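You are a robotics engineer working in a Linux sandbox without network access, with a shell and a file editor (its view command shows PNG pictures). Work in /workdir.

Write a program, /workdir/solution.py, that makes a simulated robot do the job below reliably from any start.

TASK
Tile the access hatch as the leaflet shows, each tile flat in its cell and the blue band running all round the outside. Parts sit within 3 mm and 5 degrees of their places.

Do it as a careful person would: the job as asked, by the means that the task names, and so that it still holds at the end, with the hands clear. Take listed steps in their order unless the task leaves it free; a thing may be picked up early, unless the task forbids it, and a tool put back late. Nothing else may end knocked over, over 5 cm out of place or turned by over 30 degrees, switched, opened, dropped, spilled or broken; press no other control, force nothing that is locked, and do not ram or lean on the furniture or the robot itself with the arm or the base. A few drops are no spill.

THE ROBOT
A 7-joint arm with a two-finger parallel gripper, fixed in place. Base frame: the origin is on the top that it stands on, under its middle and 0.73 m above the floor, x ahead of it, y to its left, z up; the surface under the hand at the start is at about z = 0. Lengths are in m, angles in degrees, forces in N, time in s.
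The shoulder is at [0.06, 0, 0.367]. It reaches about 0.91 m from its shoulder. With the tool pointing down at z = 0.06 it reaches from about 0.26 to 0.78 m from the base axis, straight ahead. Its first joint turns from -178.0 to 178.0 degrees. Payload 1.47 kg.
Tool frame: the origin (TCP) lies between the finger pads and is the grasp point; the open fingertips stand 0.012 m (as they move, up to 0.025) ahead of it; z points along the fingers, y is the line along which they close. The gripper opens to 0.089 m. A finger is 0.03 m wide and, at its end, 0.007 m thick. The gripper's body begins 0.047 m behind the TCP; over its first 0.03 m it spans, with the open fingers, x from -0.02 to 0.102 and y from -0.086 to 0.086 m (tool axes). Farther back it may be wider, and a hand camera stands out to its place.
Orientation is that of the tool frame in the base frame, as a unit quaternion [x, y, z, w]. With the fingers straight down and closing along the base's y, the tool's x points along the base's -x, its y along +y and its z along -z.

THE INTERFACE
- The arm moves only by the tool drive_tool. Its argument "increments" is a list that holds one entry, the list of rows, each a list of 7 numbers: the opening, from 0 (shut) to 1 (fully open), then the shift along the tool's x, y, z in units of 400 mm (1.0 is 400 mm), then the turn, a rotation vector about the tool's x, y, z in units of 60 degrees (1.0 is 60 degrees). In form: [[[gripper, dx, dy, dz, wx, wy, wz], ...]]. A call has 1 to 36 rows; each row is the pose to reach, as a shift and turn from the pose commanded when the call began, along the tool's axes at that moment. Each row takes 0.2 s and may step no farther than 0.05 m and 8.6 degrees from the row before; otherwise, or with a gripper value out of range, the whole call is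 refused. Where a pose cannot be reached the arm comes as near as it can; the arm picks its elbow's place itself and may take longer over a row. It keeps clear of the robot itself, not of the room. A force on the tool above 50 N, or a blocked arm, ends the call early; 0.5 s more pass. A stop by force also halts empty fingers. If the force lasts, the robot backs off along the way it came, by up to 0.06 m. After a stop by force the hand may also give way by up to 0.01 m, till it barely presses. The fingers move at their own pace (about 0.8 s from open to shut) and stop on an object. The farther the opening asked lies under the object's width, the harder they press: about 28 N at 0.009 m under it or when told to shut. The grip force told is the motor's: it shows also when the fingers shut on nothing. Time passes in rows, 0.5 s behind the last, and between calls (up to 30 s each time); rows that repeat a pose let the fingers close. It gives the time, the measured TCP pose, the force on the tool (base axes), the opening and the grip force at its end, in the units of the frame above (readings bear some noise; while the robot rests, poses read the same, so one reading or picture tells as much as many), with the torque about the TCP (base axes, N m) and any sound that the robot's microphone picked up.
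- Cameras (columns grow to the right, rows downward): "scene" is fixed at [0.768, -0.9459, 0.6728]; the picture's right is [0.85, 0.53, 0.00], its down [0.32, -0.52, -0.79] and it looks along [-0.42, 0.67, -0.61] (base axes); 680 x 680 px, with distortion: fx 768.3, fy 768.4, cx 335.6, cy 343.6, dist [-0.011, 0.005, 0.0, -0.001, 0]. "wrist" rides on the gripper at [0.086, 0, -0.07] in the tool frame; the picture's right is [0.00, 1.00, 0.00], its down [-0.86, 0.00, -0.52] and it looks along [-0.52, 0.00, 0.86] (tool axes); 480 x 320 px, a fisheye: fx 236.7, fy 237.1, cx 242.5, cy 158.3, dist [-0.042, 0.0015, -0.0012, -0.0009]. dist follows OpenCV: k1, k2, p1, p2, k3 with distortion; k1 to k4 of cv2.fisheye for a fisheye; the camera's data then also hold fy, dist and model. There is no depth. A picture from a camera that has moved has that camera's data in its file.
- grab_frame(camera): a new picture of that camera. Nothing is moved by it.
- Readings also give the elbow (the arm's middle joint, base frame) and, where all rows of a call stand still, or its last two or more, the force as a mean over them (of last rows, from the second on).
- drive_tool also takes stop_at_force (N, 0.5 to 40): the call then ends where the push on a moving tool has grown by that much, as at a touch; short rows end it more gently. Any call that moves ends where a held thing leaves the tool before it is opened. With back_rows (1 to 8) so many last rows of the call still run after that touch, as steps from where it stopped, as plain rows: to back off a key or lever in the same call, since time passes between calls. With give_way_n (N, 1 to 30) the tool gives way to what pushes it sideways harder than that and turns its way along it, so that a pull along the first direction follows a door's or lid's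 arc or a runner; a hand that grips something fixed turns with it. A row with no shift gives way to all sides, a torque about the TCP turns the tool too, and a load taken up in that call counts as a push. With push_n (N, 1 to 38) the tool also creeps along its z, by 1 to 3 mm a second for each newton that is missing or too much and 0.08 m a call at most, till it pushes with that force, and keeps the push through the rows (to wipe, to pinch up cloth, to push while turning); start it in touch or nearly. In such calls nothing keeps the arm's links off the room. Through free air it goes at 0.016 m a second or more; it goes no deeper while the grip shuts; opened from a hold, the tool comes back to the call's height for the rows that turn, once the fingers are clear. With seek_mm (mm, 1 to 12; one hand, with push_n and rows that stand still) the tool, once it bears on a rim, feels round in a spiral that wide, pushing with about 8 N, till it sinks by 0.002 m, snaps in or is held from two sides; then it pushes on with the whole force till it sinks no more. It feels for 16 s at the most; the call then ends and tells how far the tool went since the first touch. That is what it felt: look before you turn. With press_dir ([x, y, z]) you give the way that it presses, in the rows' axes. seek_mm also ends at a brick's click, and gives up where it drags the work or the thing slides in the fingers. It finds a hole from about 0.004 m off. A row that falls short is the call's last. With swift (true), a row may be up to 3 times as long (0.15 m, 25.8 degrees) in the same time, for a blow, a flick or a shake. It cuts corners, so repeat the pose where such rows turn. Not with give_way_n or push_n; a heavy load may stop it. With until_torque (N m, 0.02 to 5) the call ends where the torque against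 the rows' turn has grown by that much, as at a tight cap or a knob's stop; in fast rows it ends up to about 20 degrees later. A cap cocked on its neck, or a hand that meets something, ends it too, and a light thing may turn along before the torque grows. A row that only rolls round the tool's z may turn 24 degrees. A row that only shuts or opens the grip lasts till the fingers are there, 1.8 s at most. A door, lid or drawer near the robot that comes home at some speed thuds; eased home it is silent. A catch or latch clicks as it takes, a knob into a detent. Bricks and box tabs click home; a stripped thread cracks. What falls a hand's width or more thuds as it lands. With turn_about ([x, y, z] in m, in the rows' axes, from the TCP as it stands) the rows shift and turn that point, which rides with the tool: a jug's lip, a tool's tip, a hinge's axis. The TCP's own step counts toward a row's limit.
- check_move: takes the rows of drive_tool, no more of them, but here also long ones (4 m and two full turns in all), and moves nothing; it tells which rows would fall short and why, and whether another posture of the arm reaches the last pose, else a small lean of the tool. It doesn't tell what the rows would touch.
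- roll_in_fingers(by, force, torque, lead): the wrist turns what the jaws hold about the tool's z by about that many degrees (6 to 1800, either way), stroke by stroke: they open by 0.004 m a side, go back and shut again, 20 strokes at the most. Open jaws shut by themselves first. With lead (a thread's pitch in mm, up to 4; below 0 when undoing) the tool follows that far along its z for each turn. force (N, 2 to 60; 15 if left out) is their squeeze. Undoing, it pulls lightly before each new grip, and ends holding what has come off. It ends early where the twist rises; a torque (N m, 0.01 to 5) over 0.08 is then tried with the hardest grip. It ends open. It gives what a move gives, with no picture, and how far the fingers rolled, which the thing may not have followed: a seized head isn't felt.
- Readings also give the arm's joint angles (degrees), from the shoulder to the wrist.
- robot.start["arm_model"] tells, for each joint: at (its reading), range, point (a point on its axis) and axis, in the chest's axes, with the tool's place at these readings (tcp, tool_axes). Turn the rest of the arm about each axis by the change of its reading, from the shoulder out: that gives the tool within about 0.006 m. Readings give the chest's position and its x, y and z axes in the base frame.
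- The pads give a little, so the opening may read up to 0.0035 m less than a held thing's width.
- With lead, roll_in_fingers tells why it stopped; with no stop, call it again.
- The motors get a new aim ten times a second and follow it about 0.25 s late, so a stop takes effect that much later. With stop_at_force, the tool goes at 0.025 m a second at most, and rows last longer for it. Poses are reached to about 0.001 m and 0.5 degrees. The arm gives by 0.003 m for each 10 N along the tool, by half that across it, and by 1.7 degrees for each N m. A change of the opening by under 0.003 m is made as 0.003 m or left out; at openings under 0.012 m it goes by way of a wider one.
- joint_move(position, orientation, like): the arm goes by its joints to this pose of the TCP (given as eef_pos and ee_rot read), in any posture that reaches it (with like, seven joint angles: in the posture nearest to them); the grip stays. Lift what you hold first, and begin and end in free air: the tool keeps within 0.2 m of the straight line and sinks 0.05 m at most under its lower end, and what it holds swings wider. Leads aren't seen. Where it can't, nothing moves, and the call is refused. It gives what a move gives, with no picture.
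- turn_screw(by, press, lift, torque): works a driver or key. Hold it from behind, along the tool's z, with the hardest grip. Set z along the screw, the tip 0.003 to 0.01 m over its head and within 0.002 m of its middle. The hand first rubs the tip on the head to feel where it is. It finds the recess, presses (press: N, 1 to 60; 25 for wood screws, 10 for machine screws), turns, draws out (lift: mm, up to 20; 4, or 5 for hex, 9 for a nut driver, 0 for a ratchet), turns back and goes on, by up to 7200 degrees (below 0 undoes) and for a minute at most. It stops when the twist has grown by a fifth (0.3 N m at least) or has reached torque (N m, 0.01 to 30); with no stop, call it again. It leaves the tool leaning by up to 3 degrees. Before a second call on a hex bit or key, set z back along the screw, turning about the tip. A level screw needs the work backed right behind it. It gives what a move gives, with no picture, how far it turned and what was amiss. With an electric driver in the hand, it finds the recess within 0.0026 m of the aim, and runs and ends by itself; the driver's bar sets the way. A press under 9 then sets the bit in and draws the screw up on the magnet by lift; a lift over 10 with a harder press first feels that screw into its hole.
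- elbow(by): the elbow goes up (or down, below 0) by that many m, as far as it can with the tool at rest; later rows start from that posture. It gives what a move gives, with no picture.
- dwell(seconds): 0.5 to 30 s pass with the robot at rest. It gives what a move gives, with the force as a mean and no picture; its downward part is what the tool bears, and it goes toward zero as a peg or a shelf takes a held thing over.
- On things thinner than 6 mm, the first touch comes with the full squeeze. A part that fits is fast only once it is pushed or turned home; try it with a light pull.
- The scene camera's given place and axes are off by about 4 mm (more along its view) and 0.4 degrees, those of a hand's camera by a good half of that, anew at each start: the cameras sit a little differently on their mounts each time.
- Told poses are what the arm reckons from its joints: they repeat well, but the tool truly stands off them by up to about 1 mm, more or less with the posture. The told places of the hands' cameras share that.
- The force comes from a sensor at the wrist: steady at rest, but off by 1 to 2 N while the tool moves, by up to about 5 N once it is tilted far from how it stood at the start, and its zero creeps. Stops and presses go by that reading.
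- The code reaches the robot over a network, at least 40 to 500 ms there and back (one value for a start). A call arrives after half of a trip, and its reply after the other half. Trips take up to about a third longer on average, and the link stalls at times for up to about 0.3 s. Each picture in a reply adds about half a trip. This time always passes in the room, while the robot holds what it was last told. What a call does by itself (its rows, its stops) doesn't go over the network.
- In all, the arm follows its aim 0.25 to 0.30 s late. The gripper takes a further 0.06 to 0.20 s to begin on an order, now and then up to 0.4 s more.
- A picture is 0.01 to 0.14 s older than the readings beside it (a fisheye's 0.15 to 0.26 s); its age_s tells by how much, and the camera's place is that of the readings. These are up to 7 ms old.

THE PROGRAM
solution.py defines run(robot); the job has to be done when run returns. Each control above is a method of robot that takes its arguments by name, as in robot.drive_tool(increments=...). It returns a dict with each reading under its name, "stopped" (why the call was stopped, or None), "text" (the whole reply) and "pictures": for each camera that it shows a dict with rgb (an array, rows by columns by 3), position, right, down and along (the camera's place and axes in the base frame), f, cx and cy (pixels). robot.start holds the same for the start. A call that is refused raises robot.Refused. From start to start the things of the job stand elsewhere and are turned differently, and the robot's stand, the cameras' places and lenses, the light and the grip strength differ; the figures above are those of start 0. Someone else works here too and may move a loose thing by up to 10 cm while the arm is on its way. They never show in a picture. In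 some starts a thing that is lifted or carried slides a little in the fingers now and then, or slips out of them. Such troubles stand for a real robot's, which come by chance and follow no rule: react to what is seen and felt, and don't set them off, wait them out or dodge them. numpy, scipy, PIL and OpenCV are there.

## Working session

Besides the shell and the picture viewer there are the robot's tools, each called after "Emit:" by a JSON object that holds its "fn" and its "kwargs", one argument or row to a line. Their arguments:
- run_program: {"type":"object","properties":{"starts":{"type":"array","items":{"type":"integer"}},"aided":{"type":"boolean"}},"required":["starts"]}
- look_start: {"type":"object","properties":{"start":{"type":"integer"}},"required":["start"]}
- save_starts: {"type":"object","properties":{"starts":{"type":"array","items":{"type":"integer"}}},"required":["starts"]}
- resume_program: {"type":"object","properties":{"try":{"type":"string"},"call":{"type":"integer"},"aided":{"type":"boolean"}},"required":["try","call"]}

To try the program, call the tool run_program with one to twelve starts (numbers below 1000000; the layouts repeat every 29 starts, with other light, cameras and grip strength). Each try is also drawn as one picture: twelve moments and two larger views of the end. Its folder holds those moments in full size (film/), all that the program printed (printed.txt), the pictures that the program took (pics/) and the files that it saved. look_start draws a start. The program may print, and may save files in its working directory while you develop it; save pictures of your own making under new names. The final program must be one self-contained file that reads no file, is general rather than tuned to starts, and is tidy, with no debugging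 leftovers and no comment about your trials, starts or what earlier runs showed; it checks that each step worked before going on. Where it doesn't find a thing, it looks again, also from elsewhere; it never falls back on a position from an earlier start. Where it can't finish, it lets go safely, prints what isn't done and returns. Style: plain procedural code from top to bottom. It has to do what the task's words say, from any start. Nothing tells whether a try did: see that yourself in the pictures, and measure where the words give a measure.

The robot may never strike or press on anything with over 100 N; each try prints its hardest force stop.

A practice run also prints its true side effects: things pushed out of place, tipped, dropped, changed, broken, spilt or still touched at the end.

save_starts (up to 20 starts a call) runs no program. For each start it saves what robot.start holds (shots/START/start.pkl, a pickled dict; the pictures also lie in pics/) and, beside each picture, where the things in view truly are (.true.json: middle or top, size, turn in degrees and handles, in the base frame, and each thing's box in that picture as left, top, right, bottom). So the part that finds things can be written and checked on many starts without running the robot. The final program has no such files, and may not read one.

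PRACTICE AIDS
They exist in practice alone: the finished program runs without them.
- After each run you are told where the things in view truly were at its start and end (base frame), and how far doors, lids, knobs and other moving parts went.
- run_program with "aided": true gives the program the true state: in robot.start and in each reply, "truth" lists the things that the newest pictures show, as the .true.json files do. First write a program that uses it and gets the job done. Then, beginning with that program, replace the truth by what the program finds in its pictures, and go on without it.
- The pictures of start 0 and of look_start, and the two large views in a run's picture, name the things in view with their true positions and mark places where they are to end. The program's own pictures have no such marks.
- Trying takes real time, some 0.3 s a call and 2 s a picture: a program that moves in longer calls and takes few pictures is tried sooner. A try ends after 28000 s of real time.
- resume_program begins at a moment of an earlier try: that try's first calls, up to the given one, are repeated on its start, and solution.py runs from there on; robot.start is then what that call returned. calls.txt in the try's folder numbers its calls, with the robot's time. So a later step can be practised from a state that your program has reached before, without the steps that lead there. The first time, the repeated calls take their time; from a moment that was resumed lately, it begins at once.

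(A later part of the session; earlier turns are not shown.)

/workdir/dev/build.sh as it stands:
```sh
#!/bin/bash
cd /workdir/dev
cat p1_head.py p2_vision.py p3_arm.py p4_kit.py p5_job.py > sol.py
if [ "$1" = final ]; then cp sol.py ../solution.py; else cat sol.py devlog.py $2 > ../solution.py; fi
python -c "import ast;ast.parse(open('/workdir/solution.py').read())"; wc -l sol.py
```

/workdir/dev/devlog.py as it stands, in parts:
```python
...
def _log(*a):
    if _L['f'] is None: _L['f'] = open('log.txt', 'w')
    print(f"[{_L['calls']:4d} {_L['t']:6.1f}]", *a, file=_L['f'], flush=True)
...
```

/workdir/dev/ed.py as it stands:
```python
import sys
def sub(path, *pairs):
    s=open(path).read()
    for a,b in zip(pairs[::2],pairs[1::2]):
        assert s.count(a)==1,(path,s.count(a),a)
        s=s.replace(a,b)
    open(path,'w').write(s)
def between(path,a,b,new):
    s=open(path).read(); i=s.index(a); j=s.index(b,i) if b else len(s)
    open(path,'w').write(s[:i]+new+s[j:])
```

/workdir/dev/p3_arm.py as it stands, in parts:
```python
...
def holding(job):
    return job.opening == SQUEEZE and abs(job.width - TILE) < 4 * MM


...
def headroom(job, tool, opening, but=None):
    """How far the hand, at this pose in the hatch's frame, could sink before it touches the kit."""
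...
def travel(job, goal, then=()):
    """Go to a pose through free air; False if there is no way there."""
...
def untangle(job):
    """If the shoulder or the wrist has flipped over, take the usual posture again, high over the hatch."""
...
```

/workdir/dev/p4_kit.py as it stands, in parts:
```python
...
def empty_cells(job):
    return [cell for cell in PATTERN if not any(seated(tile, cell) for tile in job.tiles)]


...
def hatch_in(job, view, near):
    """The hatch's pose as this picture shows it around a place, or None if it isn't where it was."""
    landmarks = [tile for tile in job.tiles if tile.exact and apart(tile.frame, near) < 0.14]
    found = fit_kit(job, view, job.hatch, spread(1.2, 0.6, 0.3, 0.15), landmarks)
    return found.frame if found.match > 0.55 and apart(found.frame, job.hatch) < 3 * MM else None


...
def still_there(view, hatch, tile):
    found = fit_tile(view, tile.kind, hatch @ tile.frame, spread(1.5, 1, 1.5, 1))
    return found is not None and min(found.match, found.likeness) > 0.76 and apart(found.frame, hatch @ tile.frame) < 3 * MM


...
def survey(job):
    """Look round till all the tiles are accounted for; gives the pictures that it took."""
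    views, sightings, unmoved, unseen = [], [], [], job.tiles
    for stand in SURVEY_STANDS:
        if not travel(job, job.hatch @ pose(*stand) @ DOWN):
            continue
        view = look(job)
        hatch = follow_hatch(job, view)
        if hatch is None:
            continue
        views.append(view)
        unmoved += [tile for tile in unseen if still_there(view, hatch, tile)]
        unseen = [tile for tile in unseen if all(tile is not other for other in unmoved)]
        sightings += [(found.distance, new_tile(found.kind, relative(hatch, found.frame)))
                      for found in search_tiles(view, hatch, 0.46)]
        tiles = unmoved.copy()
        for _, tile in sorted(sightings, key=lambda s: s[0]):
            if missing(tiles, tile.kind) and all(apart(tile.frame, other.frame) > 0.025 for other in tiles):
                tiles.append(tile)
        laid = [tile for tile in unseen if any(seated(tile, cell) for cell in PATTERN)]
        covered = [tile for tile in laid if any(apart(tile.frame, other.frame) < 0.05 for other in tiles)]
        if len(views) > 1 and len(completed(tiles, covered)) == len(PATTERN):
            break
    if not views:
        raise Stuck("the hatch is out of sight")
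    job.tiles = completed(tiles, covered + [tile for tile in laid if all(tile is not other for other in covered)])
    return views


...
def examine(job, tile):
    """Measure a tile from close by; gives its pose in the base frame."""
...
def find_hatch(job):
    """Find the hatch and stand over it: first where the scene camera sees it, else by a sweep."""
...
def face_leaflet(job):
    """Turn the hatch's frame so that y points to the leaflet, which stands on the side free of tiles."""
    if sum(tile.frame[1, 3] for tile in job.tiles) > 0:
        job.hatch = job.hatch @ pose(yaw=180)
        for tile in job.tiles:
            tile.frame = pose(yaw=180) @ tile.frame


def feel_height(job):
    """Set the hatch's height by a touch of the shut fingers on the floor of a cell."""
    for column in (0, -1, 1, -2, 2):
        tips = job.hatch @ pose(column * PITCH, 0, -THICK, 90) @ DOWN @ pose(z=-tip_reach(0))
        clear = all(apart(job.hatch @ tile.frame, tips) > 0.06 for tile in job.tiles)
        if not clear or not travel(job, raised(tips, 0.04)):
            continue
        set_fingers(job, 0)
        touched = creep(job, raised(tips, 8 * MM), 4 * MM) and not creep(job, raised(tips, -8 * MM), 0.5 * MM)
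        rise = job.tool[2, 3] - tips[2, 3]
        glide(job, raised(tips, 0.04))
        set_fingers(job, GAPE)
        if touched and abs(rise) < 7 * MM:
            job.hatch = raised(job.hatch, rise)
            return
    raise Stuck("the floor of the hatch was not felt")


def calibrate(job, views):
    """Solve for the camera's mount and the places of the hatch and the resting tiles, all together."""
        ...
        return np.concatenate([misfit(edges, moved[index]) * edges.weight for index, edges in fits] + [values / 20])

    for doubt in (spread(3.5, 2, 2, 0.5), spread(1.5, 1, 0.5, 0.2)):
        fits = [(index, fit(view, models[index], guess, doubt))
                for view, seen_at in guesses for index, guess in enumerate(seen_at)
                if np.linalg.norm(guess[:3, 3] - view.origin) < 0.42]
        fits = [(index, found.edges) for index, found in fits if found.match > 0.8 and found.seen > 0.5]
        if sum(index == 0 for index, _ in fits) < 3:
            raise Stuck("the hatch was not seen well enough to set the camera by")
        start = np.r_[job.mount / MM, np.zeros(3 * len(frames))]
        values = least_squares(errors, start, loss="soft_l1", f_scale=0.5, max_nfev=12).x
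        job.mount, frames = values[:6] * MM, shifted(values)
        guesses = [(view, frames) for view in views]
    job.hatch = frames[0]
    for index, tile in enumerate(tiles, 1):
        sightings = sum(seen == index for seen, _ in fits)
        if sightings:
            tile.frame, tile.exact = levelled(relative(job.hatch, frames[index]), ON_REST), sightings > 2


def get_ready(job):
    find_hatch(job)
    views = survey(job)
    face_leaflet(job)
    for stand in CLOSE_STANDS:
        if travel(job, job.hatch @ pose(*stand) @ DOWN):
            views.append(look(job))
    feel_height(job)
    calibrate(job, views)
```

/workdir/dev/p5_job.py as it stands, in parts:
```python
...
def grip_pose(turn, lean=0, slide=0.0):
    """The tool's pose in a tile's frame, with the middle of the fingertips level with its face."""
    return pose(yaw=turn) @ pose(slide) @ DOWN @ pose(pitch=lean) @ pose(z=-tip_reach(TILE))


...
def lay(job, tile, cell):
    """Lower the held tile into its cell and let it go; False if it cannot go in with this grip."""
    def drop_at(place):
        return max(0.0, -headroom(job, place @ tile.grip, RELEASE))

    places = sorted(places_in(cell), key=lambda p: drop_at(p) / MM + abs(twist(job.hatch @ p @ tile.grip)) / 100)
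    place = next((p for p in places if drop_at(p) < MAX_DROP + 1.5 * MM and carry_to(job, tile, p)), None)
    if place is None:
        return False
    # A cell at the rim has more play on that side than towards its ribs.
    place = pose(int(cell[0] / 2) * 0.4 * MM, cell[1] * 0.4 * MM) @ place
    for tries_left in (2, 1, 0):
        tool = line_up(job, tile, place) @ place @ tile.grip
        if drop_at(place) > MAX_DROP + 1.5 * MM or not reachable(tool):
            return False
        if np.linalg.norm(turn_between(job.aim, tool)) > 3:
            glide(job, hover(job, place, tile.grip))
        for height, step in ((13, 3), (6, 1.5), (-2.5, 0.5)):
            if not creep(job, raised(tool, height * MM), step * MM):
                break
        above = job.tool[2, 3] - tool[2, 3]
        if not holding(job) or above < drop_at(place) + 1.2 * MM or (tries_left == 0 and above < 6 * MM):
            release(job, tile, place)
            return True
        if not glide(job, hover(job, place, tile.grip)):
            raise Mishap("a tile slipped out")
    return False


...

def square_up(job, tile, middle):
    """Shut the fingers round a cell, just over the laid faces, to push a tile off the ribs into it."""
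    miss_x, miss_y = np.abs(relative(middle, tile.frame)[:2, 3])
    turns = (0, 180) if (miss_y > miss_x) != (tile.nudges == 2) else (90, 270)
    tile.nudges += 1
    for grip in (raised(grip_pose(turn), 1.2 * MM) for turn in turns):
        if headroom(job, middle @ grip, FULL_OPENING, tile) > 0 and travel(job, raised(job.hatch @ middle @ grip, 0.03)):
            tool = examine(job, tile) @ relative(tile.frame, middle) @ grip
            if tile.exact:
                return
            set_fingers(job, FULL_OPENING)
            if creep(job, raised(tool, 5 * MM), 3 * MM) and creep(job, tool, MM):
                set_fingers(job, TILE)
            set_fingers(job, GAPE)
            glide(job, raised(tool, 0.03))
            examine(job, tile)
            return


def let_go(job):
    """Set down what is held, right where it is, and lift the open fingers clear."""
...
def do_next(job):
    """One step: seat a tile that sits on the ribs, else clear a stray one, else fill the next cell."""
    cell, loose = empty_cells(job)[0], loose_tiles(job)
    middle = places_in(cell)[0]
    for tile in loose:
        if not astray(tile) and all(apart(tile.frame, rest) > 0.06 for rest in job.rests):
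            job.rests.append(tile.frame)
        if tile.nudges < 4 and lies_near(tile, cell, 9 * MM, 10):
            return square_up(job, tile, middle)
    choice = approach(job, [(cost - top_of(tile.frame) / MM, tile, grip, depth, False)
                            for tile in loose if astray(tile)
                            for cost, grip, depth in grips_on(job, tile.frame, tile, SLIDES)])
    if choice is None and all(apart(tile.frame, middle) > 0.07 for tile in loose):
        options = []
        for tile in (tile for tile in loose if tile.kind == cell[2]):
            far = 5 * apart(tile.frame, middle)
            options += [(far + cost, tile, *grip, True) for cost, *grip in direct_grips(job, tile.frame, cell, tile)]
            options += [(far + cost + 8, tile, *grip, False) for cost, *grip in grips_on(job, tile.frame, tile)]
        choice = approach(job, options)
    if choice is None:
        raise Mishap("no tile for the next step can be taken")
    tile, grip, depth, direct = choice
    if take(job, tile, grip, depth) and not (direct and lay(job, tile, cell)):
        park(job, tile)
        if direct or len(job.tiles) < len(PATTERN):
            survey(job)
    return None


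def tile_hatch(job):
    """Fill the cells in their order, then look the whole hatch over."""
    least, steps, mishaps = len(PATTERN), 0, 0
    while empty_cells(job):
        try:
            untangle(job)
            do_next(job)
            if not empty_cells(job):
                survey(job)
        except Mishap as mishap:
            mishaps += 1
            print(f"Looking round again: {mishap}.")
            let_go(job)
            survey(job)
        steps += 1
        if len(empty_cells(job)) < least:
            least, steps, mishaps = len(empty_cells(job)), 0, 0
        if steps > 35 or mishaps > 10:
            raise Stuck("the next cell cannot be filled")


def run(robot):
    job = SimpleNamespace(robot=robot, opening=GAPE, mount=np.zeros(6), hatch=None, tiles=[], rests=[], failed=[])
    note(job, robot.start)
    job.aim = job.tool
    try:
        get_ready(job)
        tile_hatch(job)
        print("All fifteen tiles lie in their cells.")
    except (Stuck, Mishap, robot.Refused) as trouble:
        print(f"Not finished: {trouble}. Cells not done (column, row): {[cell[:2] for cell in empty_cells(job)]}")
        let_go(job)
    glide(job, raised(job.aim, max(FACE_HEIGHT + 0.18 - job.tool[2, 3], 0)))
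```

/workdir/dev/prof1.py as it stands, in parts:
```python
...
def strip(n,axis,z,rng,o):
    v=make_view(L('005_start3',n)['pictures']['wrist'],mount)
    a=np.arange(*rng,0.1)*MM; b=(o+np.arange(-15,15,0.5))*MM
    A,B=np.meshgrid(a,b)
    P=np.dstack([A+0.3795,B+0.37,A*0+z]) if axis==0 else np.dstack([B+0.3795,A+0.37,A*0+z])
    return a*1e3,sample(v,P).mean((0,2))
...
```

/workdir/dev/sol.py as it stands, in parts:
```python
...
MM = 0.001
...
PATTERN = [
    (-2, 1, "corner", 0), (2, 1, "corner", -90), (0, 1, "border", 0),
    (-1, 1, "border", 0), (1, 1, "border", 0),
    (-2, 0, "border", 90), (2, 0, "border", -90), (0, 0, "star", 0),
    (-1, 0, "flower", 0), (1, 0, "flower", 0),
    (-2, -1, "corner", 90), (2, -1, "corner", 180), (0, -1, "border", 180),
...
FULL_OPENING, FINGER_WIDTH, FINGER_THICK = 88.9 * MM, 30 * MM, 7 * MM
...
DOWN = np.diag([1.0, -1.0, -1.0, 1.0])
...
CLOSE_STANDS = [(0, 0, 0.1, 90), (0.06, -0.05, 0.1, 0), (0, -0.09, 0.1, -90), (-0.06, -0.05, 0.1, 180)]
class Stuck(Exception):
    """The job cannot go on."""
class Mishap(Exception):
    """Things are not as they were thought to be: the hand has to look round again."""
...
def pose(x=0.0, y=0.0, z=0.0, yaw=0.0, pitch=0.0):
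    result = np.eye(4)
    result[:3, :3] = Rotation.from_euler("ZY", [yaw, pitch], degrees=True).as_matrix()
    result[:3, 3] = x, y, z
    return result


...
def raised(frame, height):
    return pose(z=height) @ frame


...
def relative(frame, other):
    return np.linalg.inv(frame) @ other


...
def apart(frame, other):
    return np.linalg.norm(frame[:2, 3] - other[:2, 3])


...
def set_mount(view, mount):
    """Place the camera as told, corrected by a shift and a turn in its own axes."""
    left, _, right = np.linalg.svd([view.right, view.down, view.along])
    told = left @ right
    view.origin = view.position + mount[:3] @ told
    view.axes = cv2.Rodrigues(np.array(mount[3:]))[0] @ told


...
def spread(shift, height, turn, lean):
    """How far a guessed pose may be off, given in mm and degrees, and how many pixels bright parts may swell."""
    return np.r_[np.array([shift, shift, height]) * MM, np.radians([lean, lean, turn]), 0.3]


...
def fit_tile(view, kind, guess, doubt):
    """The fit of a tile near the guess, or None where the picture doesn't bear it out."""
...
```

View /workdir/runs/016_start8/film.png

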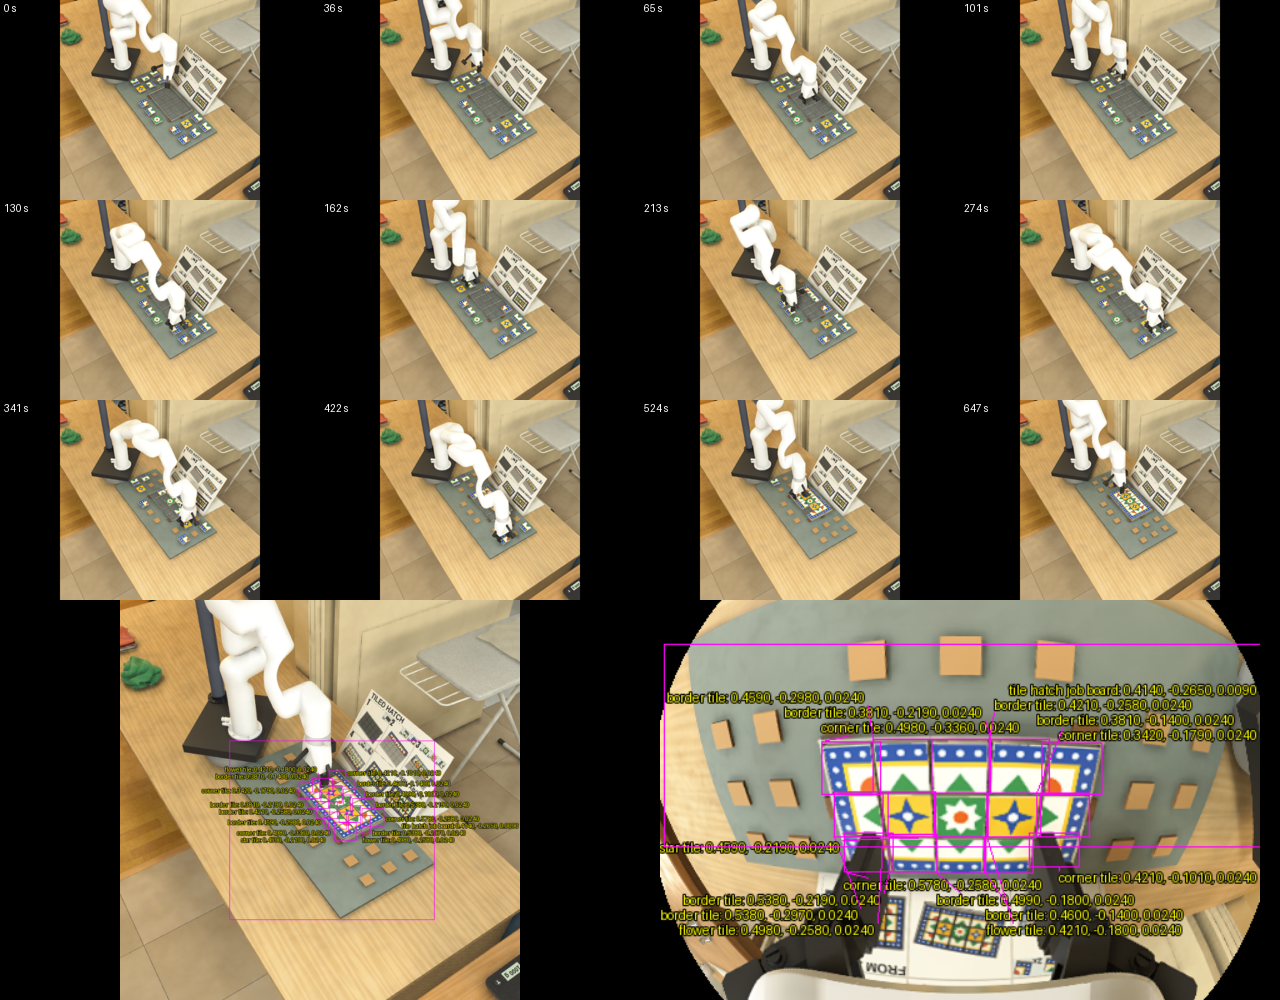

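```bash
cd /workdir; cut -c1-220 runs/016_start18/log.txt | awk '{n=substr($0,2,4)+0; if (n>=216 && n<=236) print}'; echo; grep -v "fit_kit\|fit_tile\|search_tiles\|follow_hatch" runs/016_start8/log.txt | cut -c1-220 | awk '{n=substr($0,2,4)+0; if (n>=290) print}'; ls runs/016_start18 | grep -v pkl; cat runs/016_start18/printed.txt
```

```text
[ 217  371.6] fit_tile    corner match 1.00 like 0.96 seen 1.00 [-0.36 -0.53 -0.2 ] [-0.06  0.09  0.49] 
[ 217  371.6] fit_kit    match 0.97 marks 5 [ 0.   -0.31 -0.1 ] [-0.06  0.09  0.01] 
[ 217  371.6] examine corner (-111.2 -55.6 0.0 | 90.5 t0.0) exact True off [-0.76 -0.36] 
[ 217  371.6] lay True (-2, -1, 'corner', 90) SEATED
[ 220  375.8] fit_tile    corner match 1.00 like 0.99 seen 1.00 [-0.5   0.46 -0.28] [-0.23 -0.2  -0.11] 
[ 220  375.8] examine corner (-215.0 65.1 -1.0 | -90.0 t0.0) exact True 
[ 222  380.4] creep    True err [-0.56 -0.29  0.15] [ 0.11 -0.23  0.14] F [-0.3, -0.1, -0.6] 
[ 224  383.7] take True corner turn -90 lean 0 slide 0 str 0.373 depth 6.0 w 52.0 F 27.4 q [42.2, 30.5, 31.0, 131.3, -36.4, 26.4, -77.1] 
[ 227  387.7] fit_tile    corner match 1.00 like 0.95 seen 1.00 [-0.28 -1.47 -4.  ] [ 0.98 -0.03 -0.03] 
[ 227  387.7] fit_kit    match 0.97 marks 5 [ 0.09 -0.48 -0.33] [ 0.11 -0.15  0.06] 
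[ 227  387.7] line_up tips in tile (-0.0 -1.9 -1.8 | -89.8 t1.2) 
[ 228  389.2]   STOPPED stopped in row 5: the held thing left the tool; the commanded pose is now the measured one
[ 228  389.2] creep    False err [-0.42 -1.04  2.08] [ 0.21 -0.01 -0.05] F [-0.6, 0.1, -0.4] 
[ 232  393.2] fit_tile    corner match 1.00 like 0.98 seen 1.00 [ 0.89 -0.16 -0.4 ] [ 0.02  0.25 -0.95] 
[ 232  393.2] fit_kit    match 0.96 marks 5 [ 0.16 -0.43 -0.34] [ 0.1  -0.16  0.05] 
[ 232  393.2] examine corner (111.5 -55.2 0.0 | 179.1 t0.0) exact True off [ 1.07 -0.04] 
[ 232  393.2] lay True (2, -1, 'corner', 180) SEATED
[ 235  397.8] fit_tile    border match 1.00 like 0.99 seen 1.00 [-0.84  0.52 -0.08] [-0.12 -0.34 -0.13] 
[ 235  397.8] examine border (-300.0 65.2 -1.0 | -87.0 t0.0) exact True 

[ 290  521.0] creep    False err [-0.13  0.88  6.59] [-0.02 -0.17  0.26] F [-0.3, -0.1, 0.0] 
[ 294  525.2] examine border (-55.6 -55.1 0.0 | 179.2 t0.0) exact True off [-0.37  0.1 ] 
[ 294  525.2] lay True (-1, -1, 'border', 180) SEATED
[ 295  525.2]   check: would fall short: row 6 (row 6: the arm would meet the robot's body; short by 0.023 m and 0.0 degrees; no clear posture reaches the last pose from here; it does with the tool turned by [-10.0, 10.0
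[ 296  525.2]   check: would fall short: row 11 (row 11: the arm would meet the robot's body; short by 0.022 m and 0.0 degrees; no clear posture reaches the last pose from here; it does with the tool turned by [-10.0, 10
[ 296  525.2] route NONE (-292.3 -105.2 47.1 | -1.6 t20.0) 
[ 299  531.0] examine border (-301.0 -104.8 -1.0 | -91.5 t0.0) exact True 
[ 301  535.8] creep    True err [-0.2   0.09  0.35] [ 0.07 -0.05 -0.3 ] F [0.2, 0.5, 1.6] 
[ 303  539.2] take True border turn 0 lean 30 slide 0 str 0.151 depth 8.5 w 52.0 F 28.1 q [100.6, 43.1, -64.9, 173.1, 60.1, 38.2, 104.7] 
[ 305  541.7]   STOPPED stopped in row 6: the held thing left the tool; the commanded pose is now the measured one
[ 305  541.7] follow FAILED [-1.12 -1.   -0.3 ] [ 0.1   0.32 -0.15][81.9, 53.0, -65.2, 152.2, 49.0, 45.6, 103.0] 
[ 305  541.7] park RAISED Mishap('a tile slipped out')
[ 307  544.9] let_go done 
[ 313  562.2] survey 2 views c!(-110.8 55.8 0.0 | -0.6 t0.0) c!(111.0 55.9 0.0 | -90.3 t0.0) b!(-0.1 55.7 0.0 | 0.4 t0.0) b!(-55.7 55.8 0.0 | 0.5 t0.0) b!(54.8 55.6 0.0 | 0.3 t0.0) b!(-110.9 0.2 0.0 | 90.3 t0.0) b!(110.4
[ 317  573.9] swing_over True [-23.3  -4.4  -5.2 113.1  -0.5  71.4 -73.3] 
[ 320  578.0] examine border (-244.2 -40.2 -2.7 | -88.1 t9.7) exact False 
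[ 322  583.1] creep    True err [0.21 0.05 0.39] [0.17 0.04 0.02] F [-0.5, 0.1, 0.1] 
[ 324  586.6] take True border turn 90 lean -10 slide 0 str 0.146 depth 9.0 w 52.0 F 27.8 q [-25.2, -0.7, 7.3, 178.5, 7.9, 2.5, 17.2] 
[ 328  594.5] creep    False err [0.06 0.08 9.22] [ 0.12  0.16 -0.05] F [-0.3, 0.3, -0.3] 
[ 332  598.9] examine border (-214.5 -19.4 -1.0 | -90.0 t0.0) exact True 
[ 332  598.9] park done
[ 335  603.7] examine border (-214.1 -19.6 -1.0 | -90.1 t0.0) exact True 
[ 337  608.6] creep    True err [-0.17 -0.08  0.15] [-0.17 -0.19  0.01] F [-0.7, -0.3, -0.1] 
[ 339  612.0] take True border turn 180 lean 0 slide 0 str 0.176 depth 4.2 w 52.0 F 27.5 q [-32.6, 3.3, 10.5, 172.6, -9.8, 4.1, -57.2] 
[ 342  616.2] line_up tips in tile (-0.8 0.5 -3.7 | -179.9 t0.3) 
[ 344  620.7] creep    True err [-0.07 -0.25 -0.09] [ 0.04 -0.03  0.27] F [-0.1, -0.1, -0.2] 
[ 345  623.0] creep    False err [ 0.13 -0.55  6.41] [ 0.15 -0.07  0.27] F [-0.2, 0.3, -0.2] 
[ 349  628.1] examine border (55.3 -55.8 0.0 | -179.7 t0.0) exact True off [ 0.14 -0.57] 
[ 349  628.1] lay True (1, -1, 'border', 180) SEATED
[ 355  642.4] survey 2 views c!(-110.8 55.8 0.0 | -0.6 t0.0) c!(111.0 55.9 0.0 | -90.3 t0.0) b!(-0.1 55.7 0.0 | 0.4 t0.0) b!(-55.7 55.8 0.0 | 0.5 t0.0) b!(54.8 55.6 0.0 | 0.3 t0.0) b!(-110.9 0.2 0.0 | 90.3 t0.0) b!(110.4
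[ 356  646.8] cpu total 37.002808204
calls.txt
film
film.png
log.txt
pics
printed.txt
solution.py
All fifteen tiles lie in their cells.
```

```bash
cd /workdir; python - <<'E'
import glob,re,numpy as np
for d in sorted(glob.glob('runs/01[56]_*')):
    P=[]
    for l in open(d+'/log.txt'):
        if ' calibrate ' in l: break
        m=re.search(r'follow_hatch \((\S+) (\S+) (\S+)',l)
        if m: P.append([float(x) for x in m.groups()])
        elif 'follow_hatch' in l: print('   ',l.strip())
    P=np.array(P); print(d,len(P),'max dist to last %.1f'%np.linalg.norm(P[:,:2]-P[-1,:2],axis=1).max(), 'max pair %.1f'%np.linalg.norm(P[:,None,:2]-P[None,:,:2],axis=2).max())
E
cat dev/inj1.py; awk 'length>120{print FILENAME": "FNR": "length}' dev/p[1-5]*.py
```

```text
runs/015_start10 7 max dist to last 3.1 max pair 3.1
runs/015_start11 8 max dist to last 2.9 max pair 3.5
runs/015_start12 7 max dist to last 3.1 max pair 3.9
runs/015_start13 7 max dist to last 7.6 max pair 7.6
runs/015_start4 7 max dist to last 2.2 max pair 2.5
runs/015_start7 8 max dist to last 2.9 max pair 3.5
runs/015_start8 13 max dist to last 6.4 max pair 6.7
runs/015_start9 7 max dist to last 6.4 max pair 7.1
runs/016_start14 7 max dist to last 4.4 max pair 4.4
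runs/016_start15 8 max dist to last 2.1 max pair 2.3
runs/016_start16 7 max dist to last 2.4 max pair 2.7
runs/016_start17 8 max dist to last 1.8 max pair 2.2
runs/016_start18 8 max dist to last 5.2 max pair 5.5
runs/016_start19 8 max dist to last 3.8 max pair 4.3
runs/016_start20 8 max dist to last 7.7 max pair 8.6
runs/016_start8 13 max dist to last 6.5 max pair 6.6
_rng=np.random.default_rng(5)
_lu=line_up
def line_up(job,tile,place):
    h=_lu(job,tile,place)
    if not hasattr(tile,'inj'):
        a=_rng.uniform(0,2*np.pi); r=_rng.choice([1.5,2,2.5,3.5,5,7])*MM
        tile.inj=pose(r*np.cos(a),r*np.sin(a),0,_rng.choice([0,0,3,-5]))
        _log('INJECT',_p(tile.inj))
    return h@place@tile.inj@np.linalg.inv(place)
dev/p4_kit.py: 101: 124
dev/p5_job.py: 165: 121
```

```bash
cd /workdir/dev; mkdir -p old2; cp p[1-5]*.py old2/; python - <<'E'
from ed import *
sub('p4_kit.py','''    found = fit_tile(view, tile.kind, hatch @ tile.frame, spread(1.5, 1, 1.5, 1))
    return found is not None and min(found.match, found.likeness) > 0.76 and apart(found.frame, hatch @ tile.frame) < 3 * MM
''','''    guess = hatch @ tile.frame
    found = fit_tile(view, tile.kind, guess, spread(1.5, 1, 1.5, 1))
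    return found is not None and min(found.match, found.likeness) > 0.76 and apart(found.frame, guess) < 3 * MM
''',
'''raise Stuck("the floor of the hatch was not felt")''','''raise Mishap("the floor of the hatch was not felt")''',
'''raise Stuck("the hatch was not seen well enough to set the camera by")''','''raise Mishap("the hatch was not seen well enough to set the camera by")''',
'''raise Stuck("the hatch is out of sight")''','''raise Mishap("the hatch is out of sight")''',
'''    job.hatch = frames[0]
''','''    job.hatch = frames[0]
    if sum(hatch_in(job, view, pose()) is None for view, hatch in hatches if hatch is not None) > 1:
        raise Mishap("the pictures of the hatch don't agree")
''')
between('p4_kit.py','def get_ready(job):',None,'''def get_ready(job):
    """Find the kit and set the hand camera by it; start over if that goes wrong."""
    for _ in range(3):
        job.mount, job.tiles = np.zeros(6), []
        try:
            find_hatch(job)
            views = survey(job)
            face_leaflet(job)
            feel_height(job)
            for stand in CLOSE_STANDS:
                if travel(job, job.hatch @ pose(*stand) @ DOWN):
                    views.append(look(job))
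            calibrate(job, views)
            return
        except Mishap as mishap:
            print(f"Looking for the kit again: {mishap}.")
    raise Stuck("the kit could not be measured")
''')
sub('p5_job.py','''    for grip in (raised(grip_pose(turn), 1.2 * MM) for turn in turns):
        if headroom(job, middle @ grip, FULL_OPENING, tile) > 0 and travel(job, raised(job.hatch @ middle @ grip, 0.03)):
            tool = examine(job, tile) @ relative(tile.frame, middle) @ grip
''','''    for stand in (middle @ raised(grip_pose(turn), 1.2 * MM) for turn in turns):
        if headroom(job, stand, FULL_OPENING, tile) > 0 and travel(job, raised(job.hatch @ stand, 0.03)):
            tool = examine(job, tile) @ relative(tile.frame, stand)
''',
'''        above = job.tool[2, 3] - tool[2, 3]
''','''        above = job.tool[2, 3] - tool[2, 3]
        if not holding(job):
            print("A tile slipped out over its cell.")
''',
'''            return square_up(job, tile, middle)
''','''            square_up(job, tile, middle)
            return
''',
'''            survey(job)
    return None
''','''            survey(job)
''')
between('p5_job.py','def tile_hatch(job):','def run(robot):','''def tile_hatch(job):
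    """Fill the cells in their order.  The hand looks the whole kit over after a mishap and at the end."""
    least, steps, mishaps, sure = len(PATTERN), 0, 0, True
    while empty_cells(job) or not sure:
        if steps > 45 or mishaps > 10:
            raise Stuck("the next cell cannot be filled" if sure else "the hatch could not be checked")
        try:
            if sure:
                untangle(job)
                do_next(job)
                sure = bool(empty_cells(job))
            else:
                let_go(job)
                survey(job)
                sure = True
        except Mishap as mishap:
            print(f"Looking round again: {mishap}.")
            mishaps, sure = mishaps + 1, False
        steps += 1
        if len(empty_cells(job)) < least:
            least, steps, mishaps = len(empty_cells(job)), 0, 0


''')
sub('p5_job.py','''raise Stuck("the next cell cannot be filled" if sure else "the hatch could not be checked")''','''raise Stuck("too many tries came to nothing")''',
'''except (Stuck, Mishap, robot.Refused) as trouble:''','''except (Stuck, robot.Refused) as trouble:''')
E
cat > inj2.py <<'E'


# simulate things having been moved, by spoiling what the program believes
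_S = dict(looks=0, lays=0, done=set())
_look = look
def look(job):
    v = _look(job)
    _S['looks'] += 1
    if _S['looks'] <= 3:
        v.position = np.array(v.position) + [0.03, -0.02, 0]; set_mount(v, job.mount); _log('INJECT view shifted')
    return v
_dn = do_next
def do_next(job):
    n = 15 - len(empty_cells(job))
    if n == 0 and 'a' not in _S['done']:
        _S['done'].add('a')
        for t in job.tiles:
            if t.kind == 'corner': t.frame = pose(0.04, -0.04) @ t.frame
        _log('INJECT corners believed elsewhere')
    if n == 6 and 'c' not in _S['done']:
        _S['done'].add('c'); job.hatch = job.hatch @ pose(0.05, -0.06, 0, 8); _log('INJECT hatch believed elsewhere')
    if n == 9 and 'd' not in _S['done']:
        _S['done'].add('d'); job.hatch = job.hatch @ pose(0.007, -0.004, 0, 0); _log('INJECT hatch believed 8 mm off')
    return _dn(job)
_lay = lay
def lay(job, tile, cell):
    n = 15 - len(empty_cells(job))
    if n == 3 and 'b' not in _S['done']:
        _S['done'].add('b'); job.hatch = job.hatch @ pose(-0.03, -0.02, 0, 5); _log('INJECT hatch believed elsewhere while holding')
    return _lay(job, tile, cell)
E
./build.sh dev inj2.py
```

```text
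1177 sol.py
```

Emit:
{"fn": "run_program", "kwargs": {
  "starts": [21,29,31]
}}

```text
start 21: the program ran to its end; ended at 944 s after 525 calls; force stops 0; side effects: none; picture: runs/017_start21/film.png
truly, at the start (base frame, m): corner tile middle [0.165, 0.435, 0.023], turned -90.0 degrees; corner tile middle [0.295, 0.21, 0.023], turned 91.0 degrees; corner tile middle [0.595, 0.265, 0.023], turned -92.0 degrees; corner tile middle [0.68, 0.265, 0.023], turned 92.0 degrees; border tile middle [0.165, 0.35, 0.023], turned 0.0 degrees; border tile middle [0.595, 0.435, 0.023], turned -178.0 degrees; border tile middle [0.08, 0.435, 0.023], turned -87.0 degrees; border tile middle [0.68, 0.435, 0.023], turned 178.0 degrees; border tile middle [0.08, 0.35, 0.023], turned 90.0 degrees; border tile middle [0.38, 0.21, 0.023], turned 179.0 degrees; border tile middle [0.08, 0.265, 0.023], turned -92.0 degrees; border tile middle [0.68, 0.35, 0.023], turned -178.0 degrees; flower tile middle [0.595, 0.35, 0.023], turned -92.0 degrees; flower tile middle [0.165, 0.265, 0.023], turned -90.0 degrees; star tile middle [0.465, 0.21, 0.023], turned 178.0 degrees; leaflet middle [0.38, 0.587, 0.133], turned 0.0 degrees
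truly, at the end (base frame, m): corner tile middle [0.491, 0.315, 0.024], turned -179.0 degrees; corner tile middle [0.269, 0.427, 0.024], turned 0.0 degrees; corner tile middle [0.492, 0.426, 0.024], turned -90.0 degrees; corner tile middle [0.269, 0.315, 0.024], turned 90.0 degrees; border tile middle [0.38, 0.426, 0.024], turned 0.0 degrees; border tile middle [0.269, 0.37, 0.024], turned 90.0 degrees; border tile middle [0.38, 0.315, 0.024], turned -180.0 degrees; border tile middle [0.435, 0.315, 0.024], turned 180.0 degrees; border tile middle [0.325, 0.426, 0.024], turned 0.0 degrees; border tile middle [0.435, 0.427, 0.024], turned 0.0 degrees; border tile middle [0.491, 0.37, 0.024], turned -90.0 degrees; border tile middle [0.325, 0.314, 0.024], turned -180.0 degrees; flower tile middle [0.435, 0.371, 0.024], turned -90.0 degrees; flower tile middle [0.324, 0.371, 0.024], turned -180.0 degrees; star tile middle [0.379, 0.371, 0.024], turned -90.0 degrees; tile hatch job board middle [0.38, 0.305, 0.009], turned 0.0 degrees
Looking for the kit again: the pictures of the hatch don't agree.
Looking round again: a tile is not where it was.
Looking round again: a tile slipped out.
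Looking round again: a tile slipped out.
Looking round again: a tile slipped out.
Looking round again: a tile is not where it was.
Looking round again: the held tile could not be lined up with its cell.
All fifteen tiles lie in their cells.

start 29: the program ran to its end; ended at 981 s after 531 calls; force stops 0; side effects: none; picture: runs/017_start29/film.png
truly, at the start (base frame, m): corner tile middle [0.354, -0.021, 0.023], turned -135.0 degrees; corner tile middle [0.286, -0.272, 0.023], turned 46.0 degrees; corner tile middle [0.537, -0.446, 0.023], turned -137.0 degrees; corner tile middle [0.597, -0.506, 0.023], turned 47.0 degrees; border tile middle [0.293, -0.081, 0.023], turned -45.0 degrees; border tile middle [0.658, -0.325, 0.023], turned 137.0 degrees; border tile middle [0.293, 0.039, 0.023], turned -132.0 degrees; border tile middle [0.718, -0.386, 0.023], turned 133.0 degrees; border tile middle [0.233, -0.021, 0.023], turned 45.0 degrees; border tile middle [0.346, -0.332, 0.023], turned 134.0 degrees; border tile middle [0.173, -0.081, 0.023], turned -137.0 degrees; border tile middle [0.658, -0.446, 0.023], turned 137.0 degrees; flower tile middle [0.597, -0.386, 0.023], turned -137.0 degrees; flower tile middle [0.233, -0.141, 0.023], turned -135.0 degrees; star tile middle [0.407, -0.393, 0.023], turned 132.0 degrees; leaflet middle [0.613, -0.066, 0.133], turned -45.0 degrees
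truly, at the end (base frame, m): corner tile middle [0.42, -0.102, 0.024], turned -45.0 degrees; corner tile middle [0.342, -0.18, 0.024], turned 45.0 degrees; corner tile middle [0.577, -0.258, 0.024], turned -135.0 degrees; corner tile middle [0.498, -0.338, 0.024], turned 135.0 degrees; border tile middle [0.499, -0.18, 0.024], turned -45.0 degrees; border tile middle [0.381, -0.141, 0.024], turned 45.0 degrees; border tile middle [0.459, -0.141, 0.024], turned -45.0 degrees; border tile middle [0.381, -0.22, 0.024], turned 135.0 degrees; border tile middle [0.42, -0.258, 0.024], turned 135.0 degrees; border tile middle [0.538, -0.219, 0.024], turned -45.0 degrees; border tile middle [0.459, -0.298, 0.024], turned 134.0 degrees; border tile middle [0.538, -0.298, 0.024], turned -135.0 degrees; flower tile middle [0.42, -0.18, 0.024], turned -135.0 degrees; flower tile middle [0.499, -0.259, 0.024], turned 135.0 degrees; star tile middle [0.459, -0.219, 0.024], turned -135.0 degrees; tile hatch job board middle [0.414, -0.265, 0.009], turned -45.0 degrees
Looking for the kit again: the pictures of the hatch don't agree.
Looking round again: a tile is not where it was.
Looking round again: the held tile could not be lined up with its cell.
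Looking round again: a tile is not where it was.
Looking round again: the held tile could not be lined up with its cell.
Looking round again: no rest is free.
All fifteen tiles lie in their cells.

start 31: the program ran to its end; ended at 886 s after 510 calls; force stops 0; side effects: none; picture: runs/017_start31/film.png
truly, at the start (base frame, m): corner tile middle [0.389, 0.014, 0.023], turned -135.0 degrees; corner tile middle [0.322, -0.237, 0.023], turned 46.0 degrees; corner tile middle [0.573, -0.41, 0.023], turned -137.0 degrees; corner tile middle [0.633, -0.47, 0.023], turned 47.0 degrees; border tile middle [0.329, -0.046, 0.023], turned -45.0 degrees; border tile middle [0.693, -0.29, 0.023], turned 137.0 degrees; border tile middle [0.329, 0.074, 0.023], turned -132.0 degrees; border tile middle [0.753, -0.35, 0.023], turned 133.0 degrees; border tile middle [0.269, 0.014, 0.023], turned 45.0 degrees; border tile middle [0.382, -0.297, 0.023], turned 134.0 degrees; border tile middle [0.209, -0.046, 0.023], turned -137.0 degrees; border tile middle [0.693, -0.41, 0.023], turned 137.0 degrees; flower tile middle [0.633, -0.35, 0.023], turned -137.0 degrees; flower tile middle [0.269, -0.106, 0.023], turned -135.0 degrees; star tile middle [0.442, -0.357, 0.023], turned 132.0 degrees; tile hatch job board middle [0.449, -0.23, 0.009], turned -45.0 degrees
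truly, at the end (base frame, m): corner tile middle [0.378, -0.145, 0.024], turned 45.0 degrees; corner tile middle [0.456, -0.066, 0.024], turned -45.0 degrees; corner tile middle [0.613, -0.223, 0.024], turned -135.0 degrees; corner tile middle [0.535, -0.302, 0.024], turned 135.0 degrees; border tile middle [0.534, -0.144, 0.024], turned -45.0 degrees; border tile middle [0.573, -0.263, 0.024], turned -135.0 degrees; border tile middle [0.573, -0.184, 0.024], turned -45.0 degrees; border tile middle [0.495, -0.262, 0.024], turned 135.0 degrees; border tile middle [0.416, -0.106, 0.024], turned 45.0 degrees; border tile middle [0.495, -0.105, 0.024], turned -45.0 degrees; border tile middle [0.416, -0.184, 0.024], turned 135.0 degrees; border tile middle [0.456, -0.223, 0.024], turned 135.0 degrees; flower tile middle [0.535, -0.223, 0.024], turned -135.0 degrees; flower tile middle [0.456, -0.145, 0.024], turned -135.0 degrees; star tile middle [0.495, -0.183, 0.024], turned -135.0 degrees; tile hatch job board middle [0.449, -0.23, 0.009], turned -45.0 degrees
Looking for the kit again: the pictures of the hatch don't agree.
Looking round again: a tile is not where it was.
Looking round again: a tile is not where it was.
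Looking round again: the held tile could not be lined up with its cell.
All fifteen tiles lie in their cells.
```

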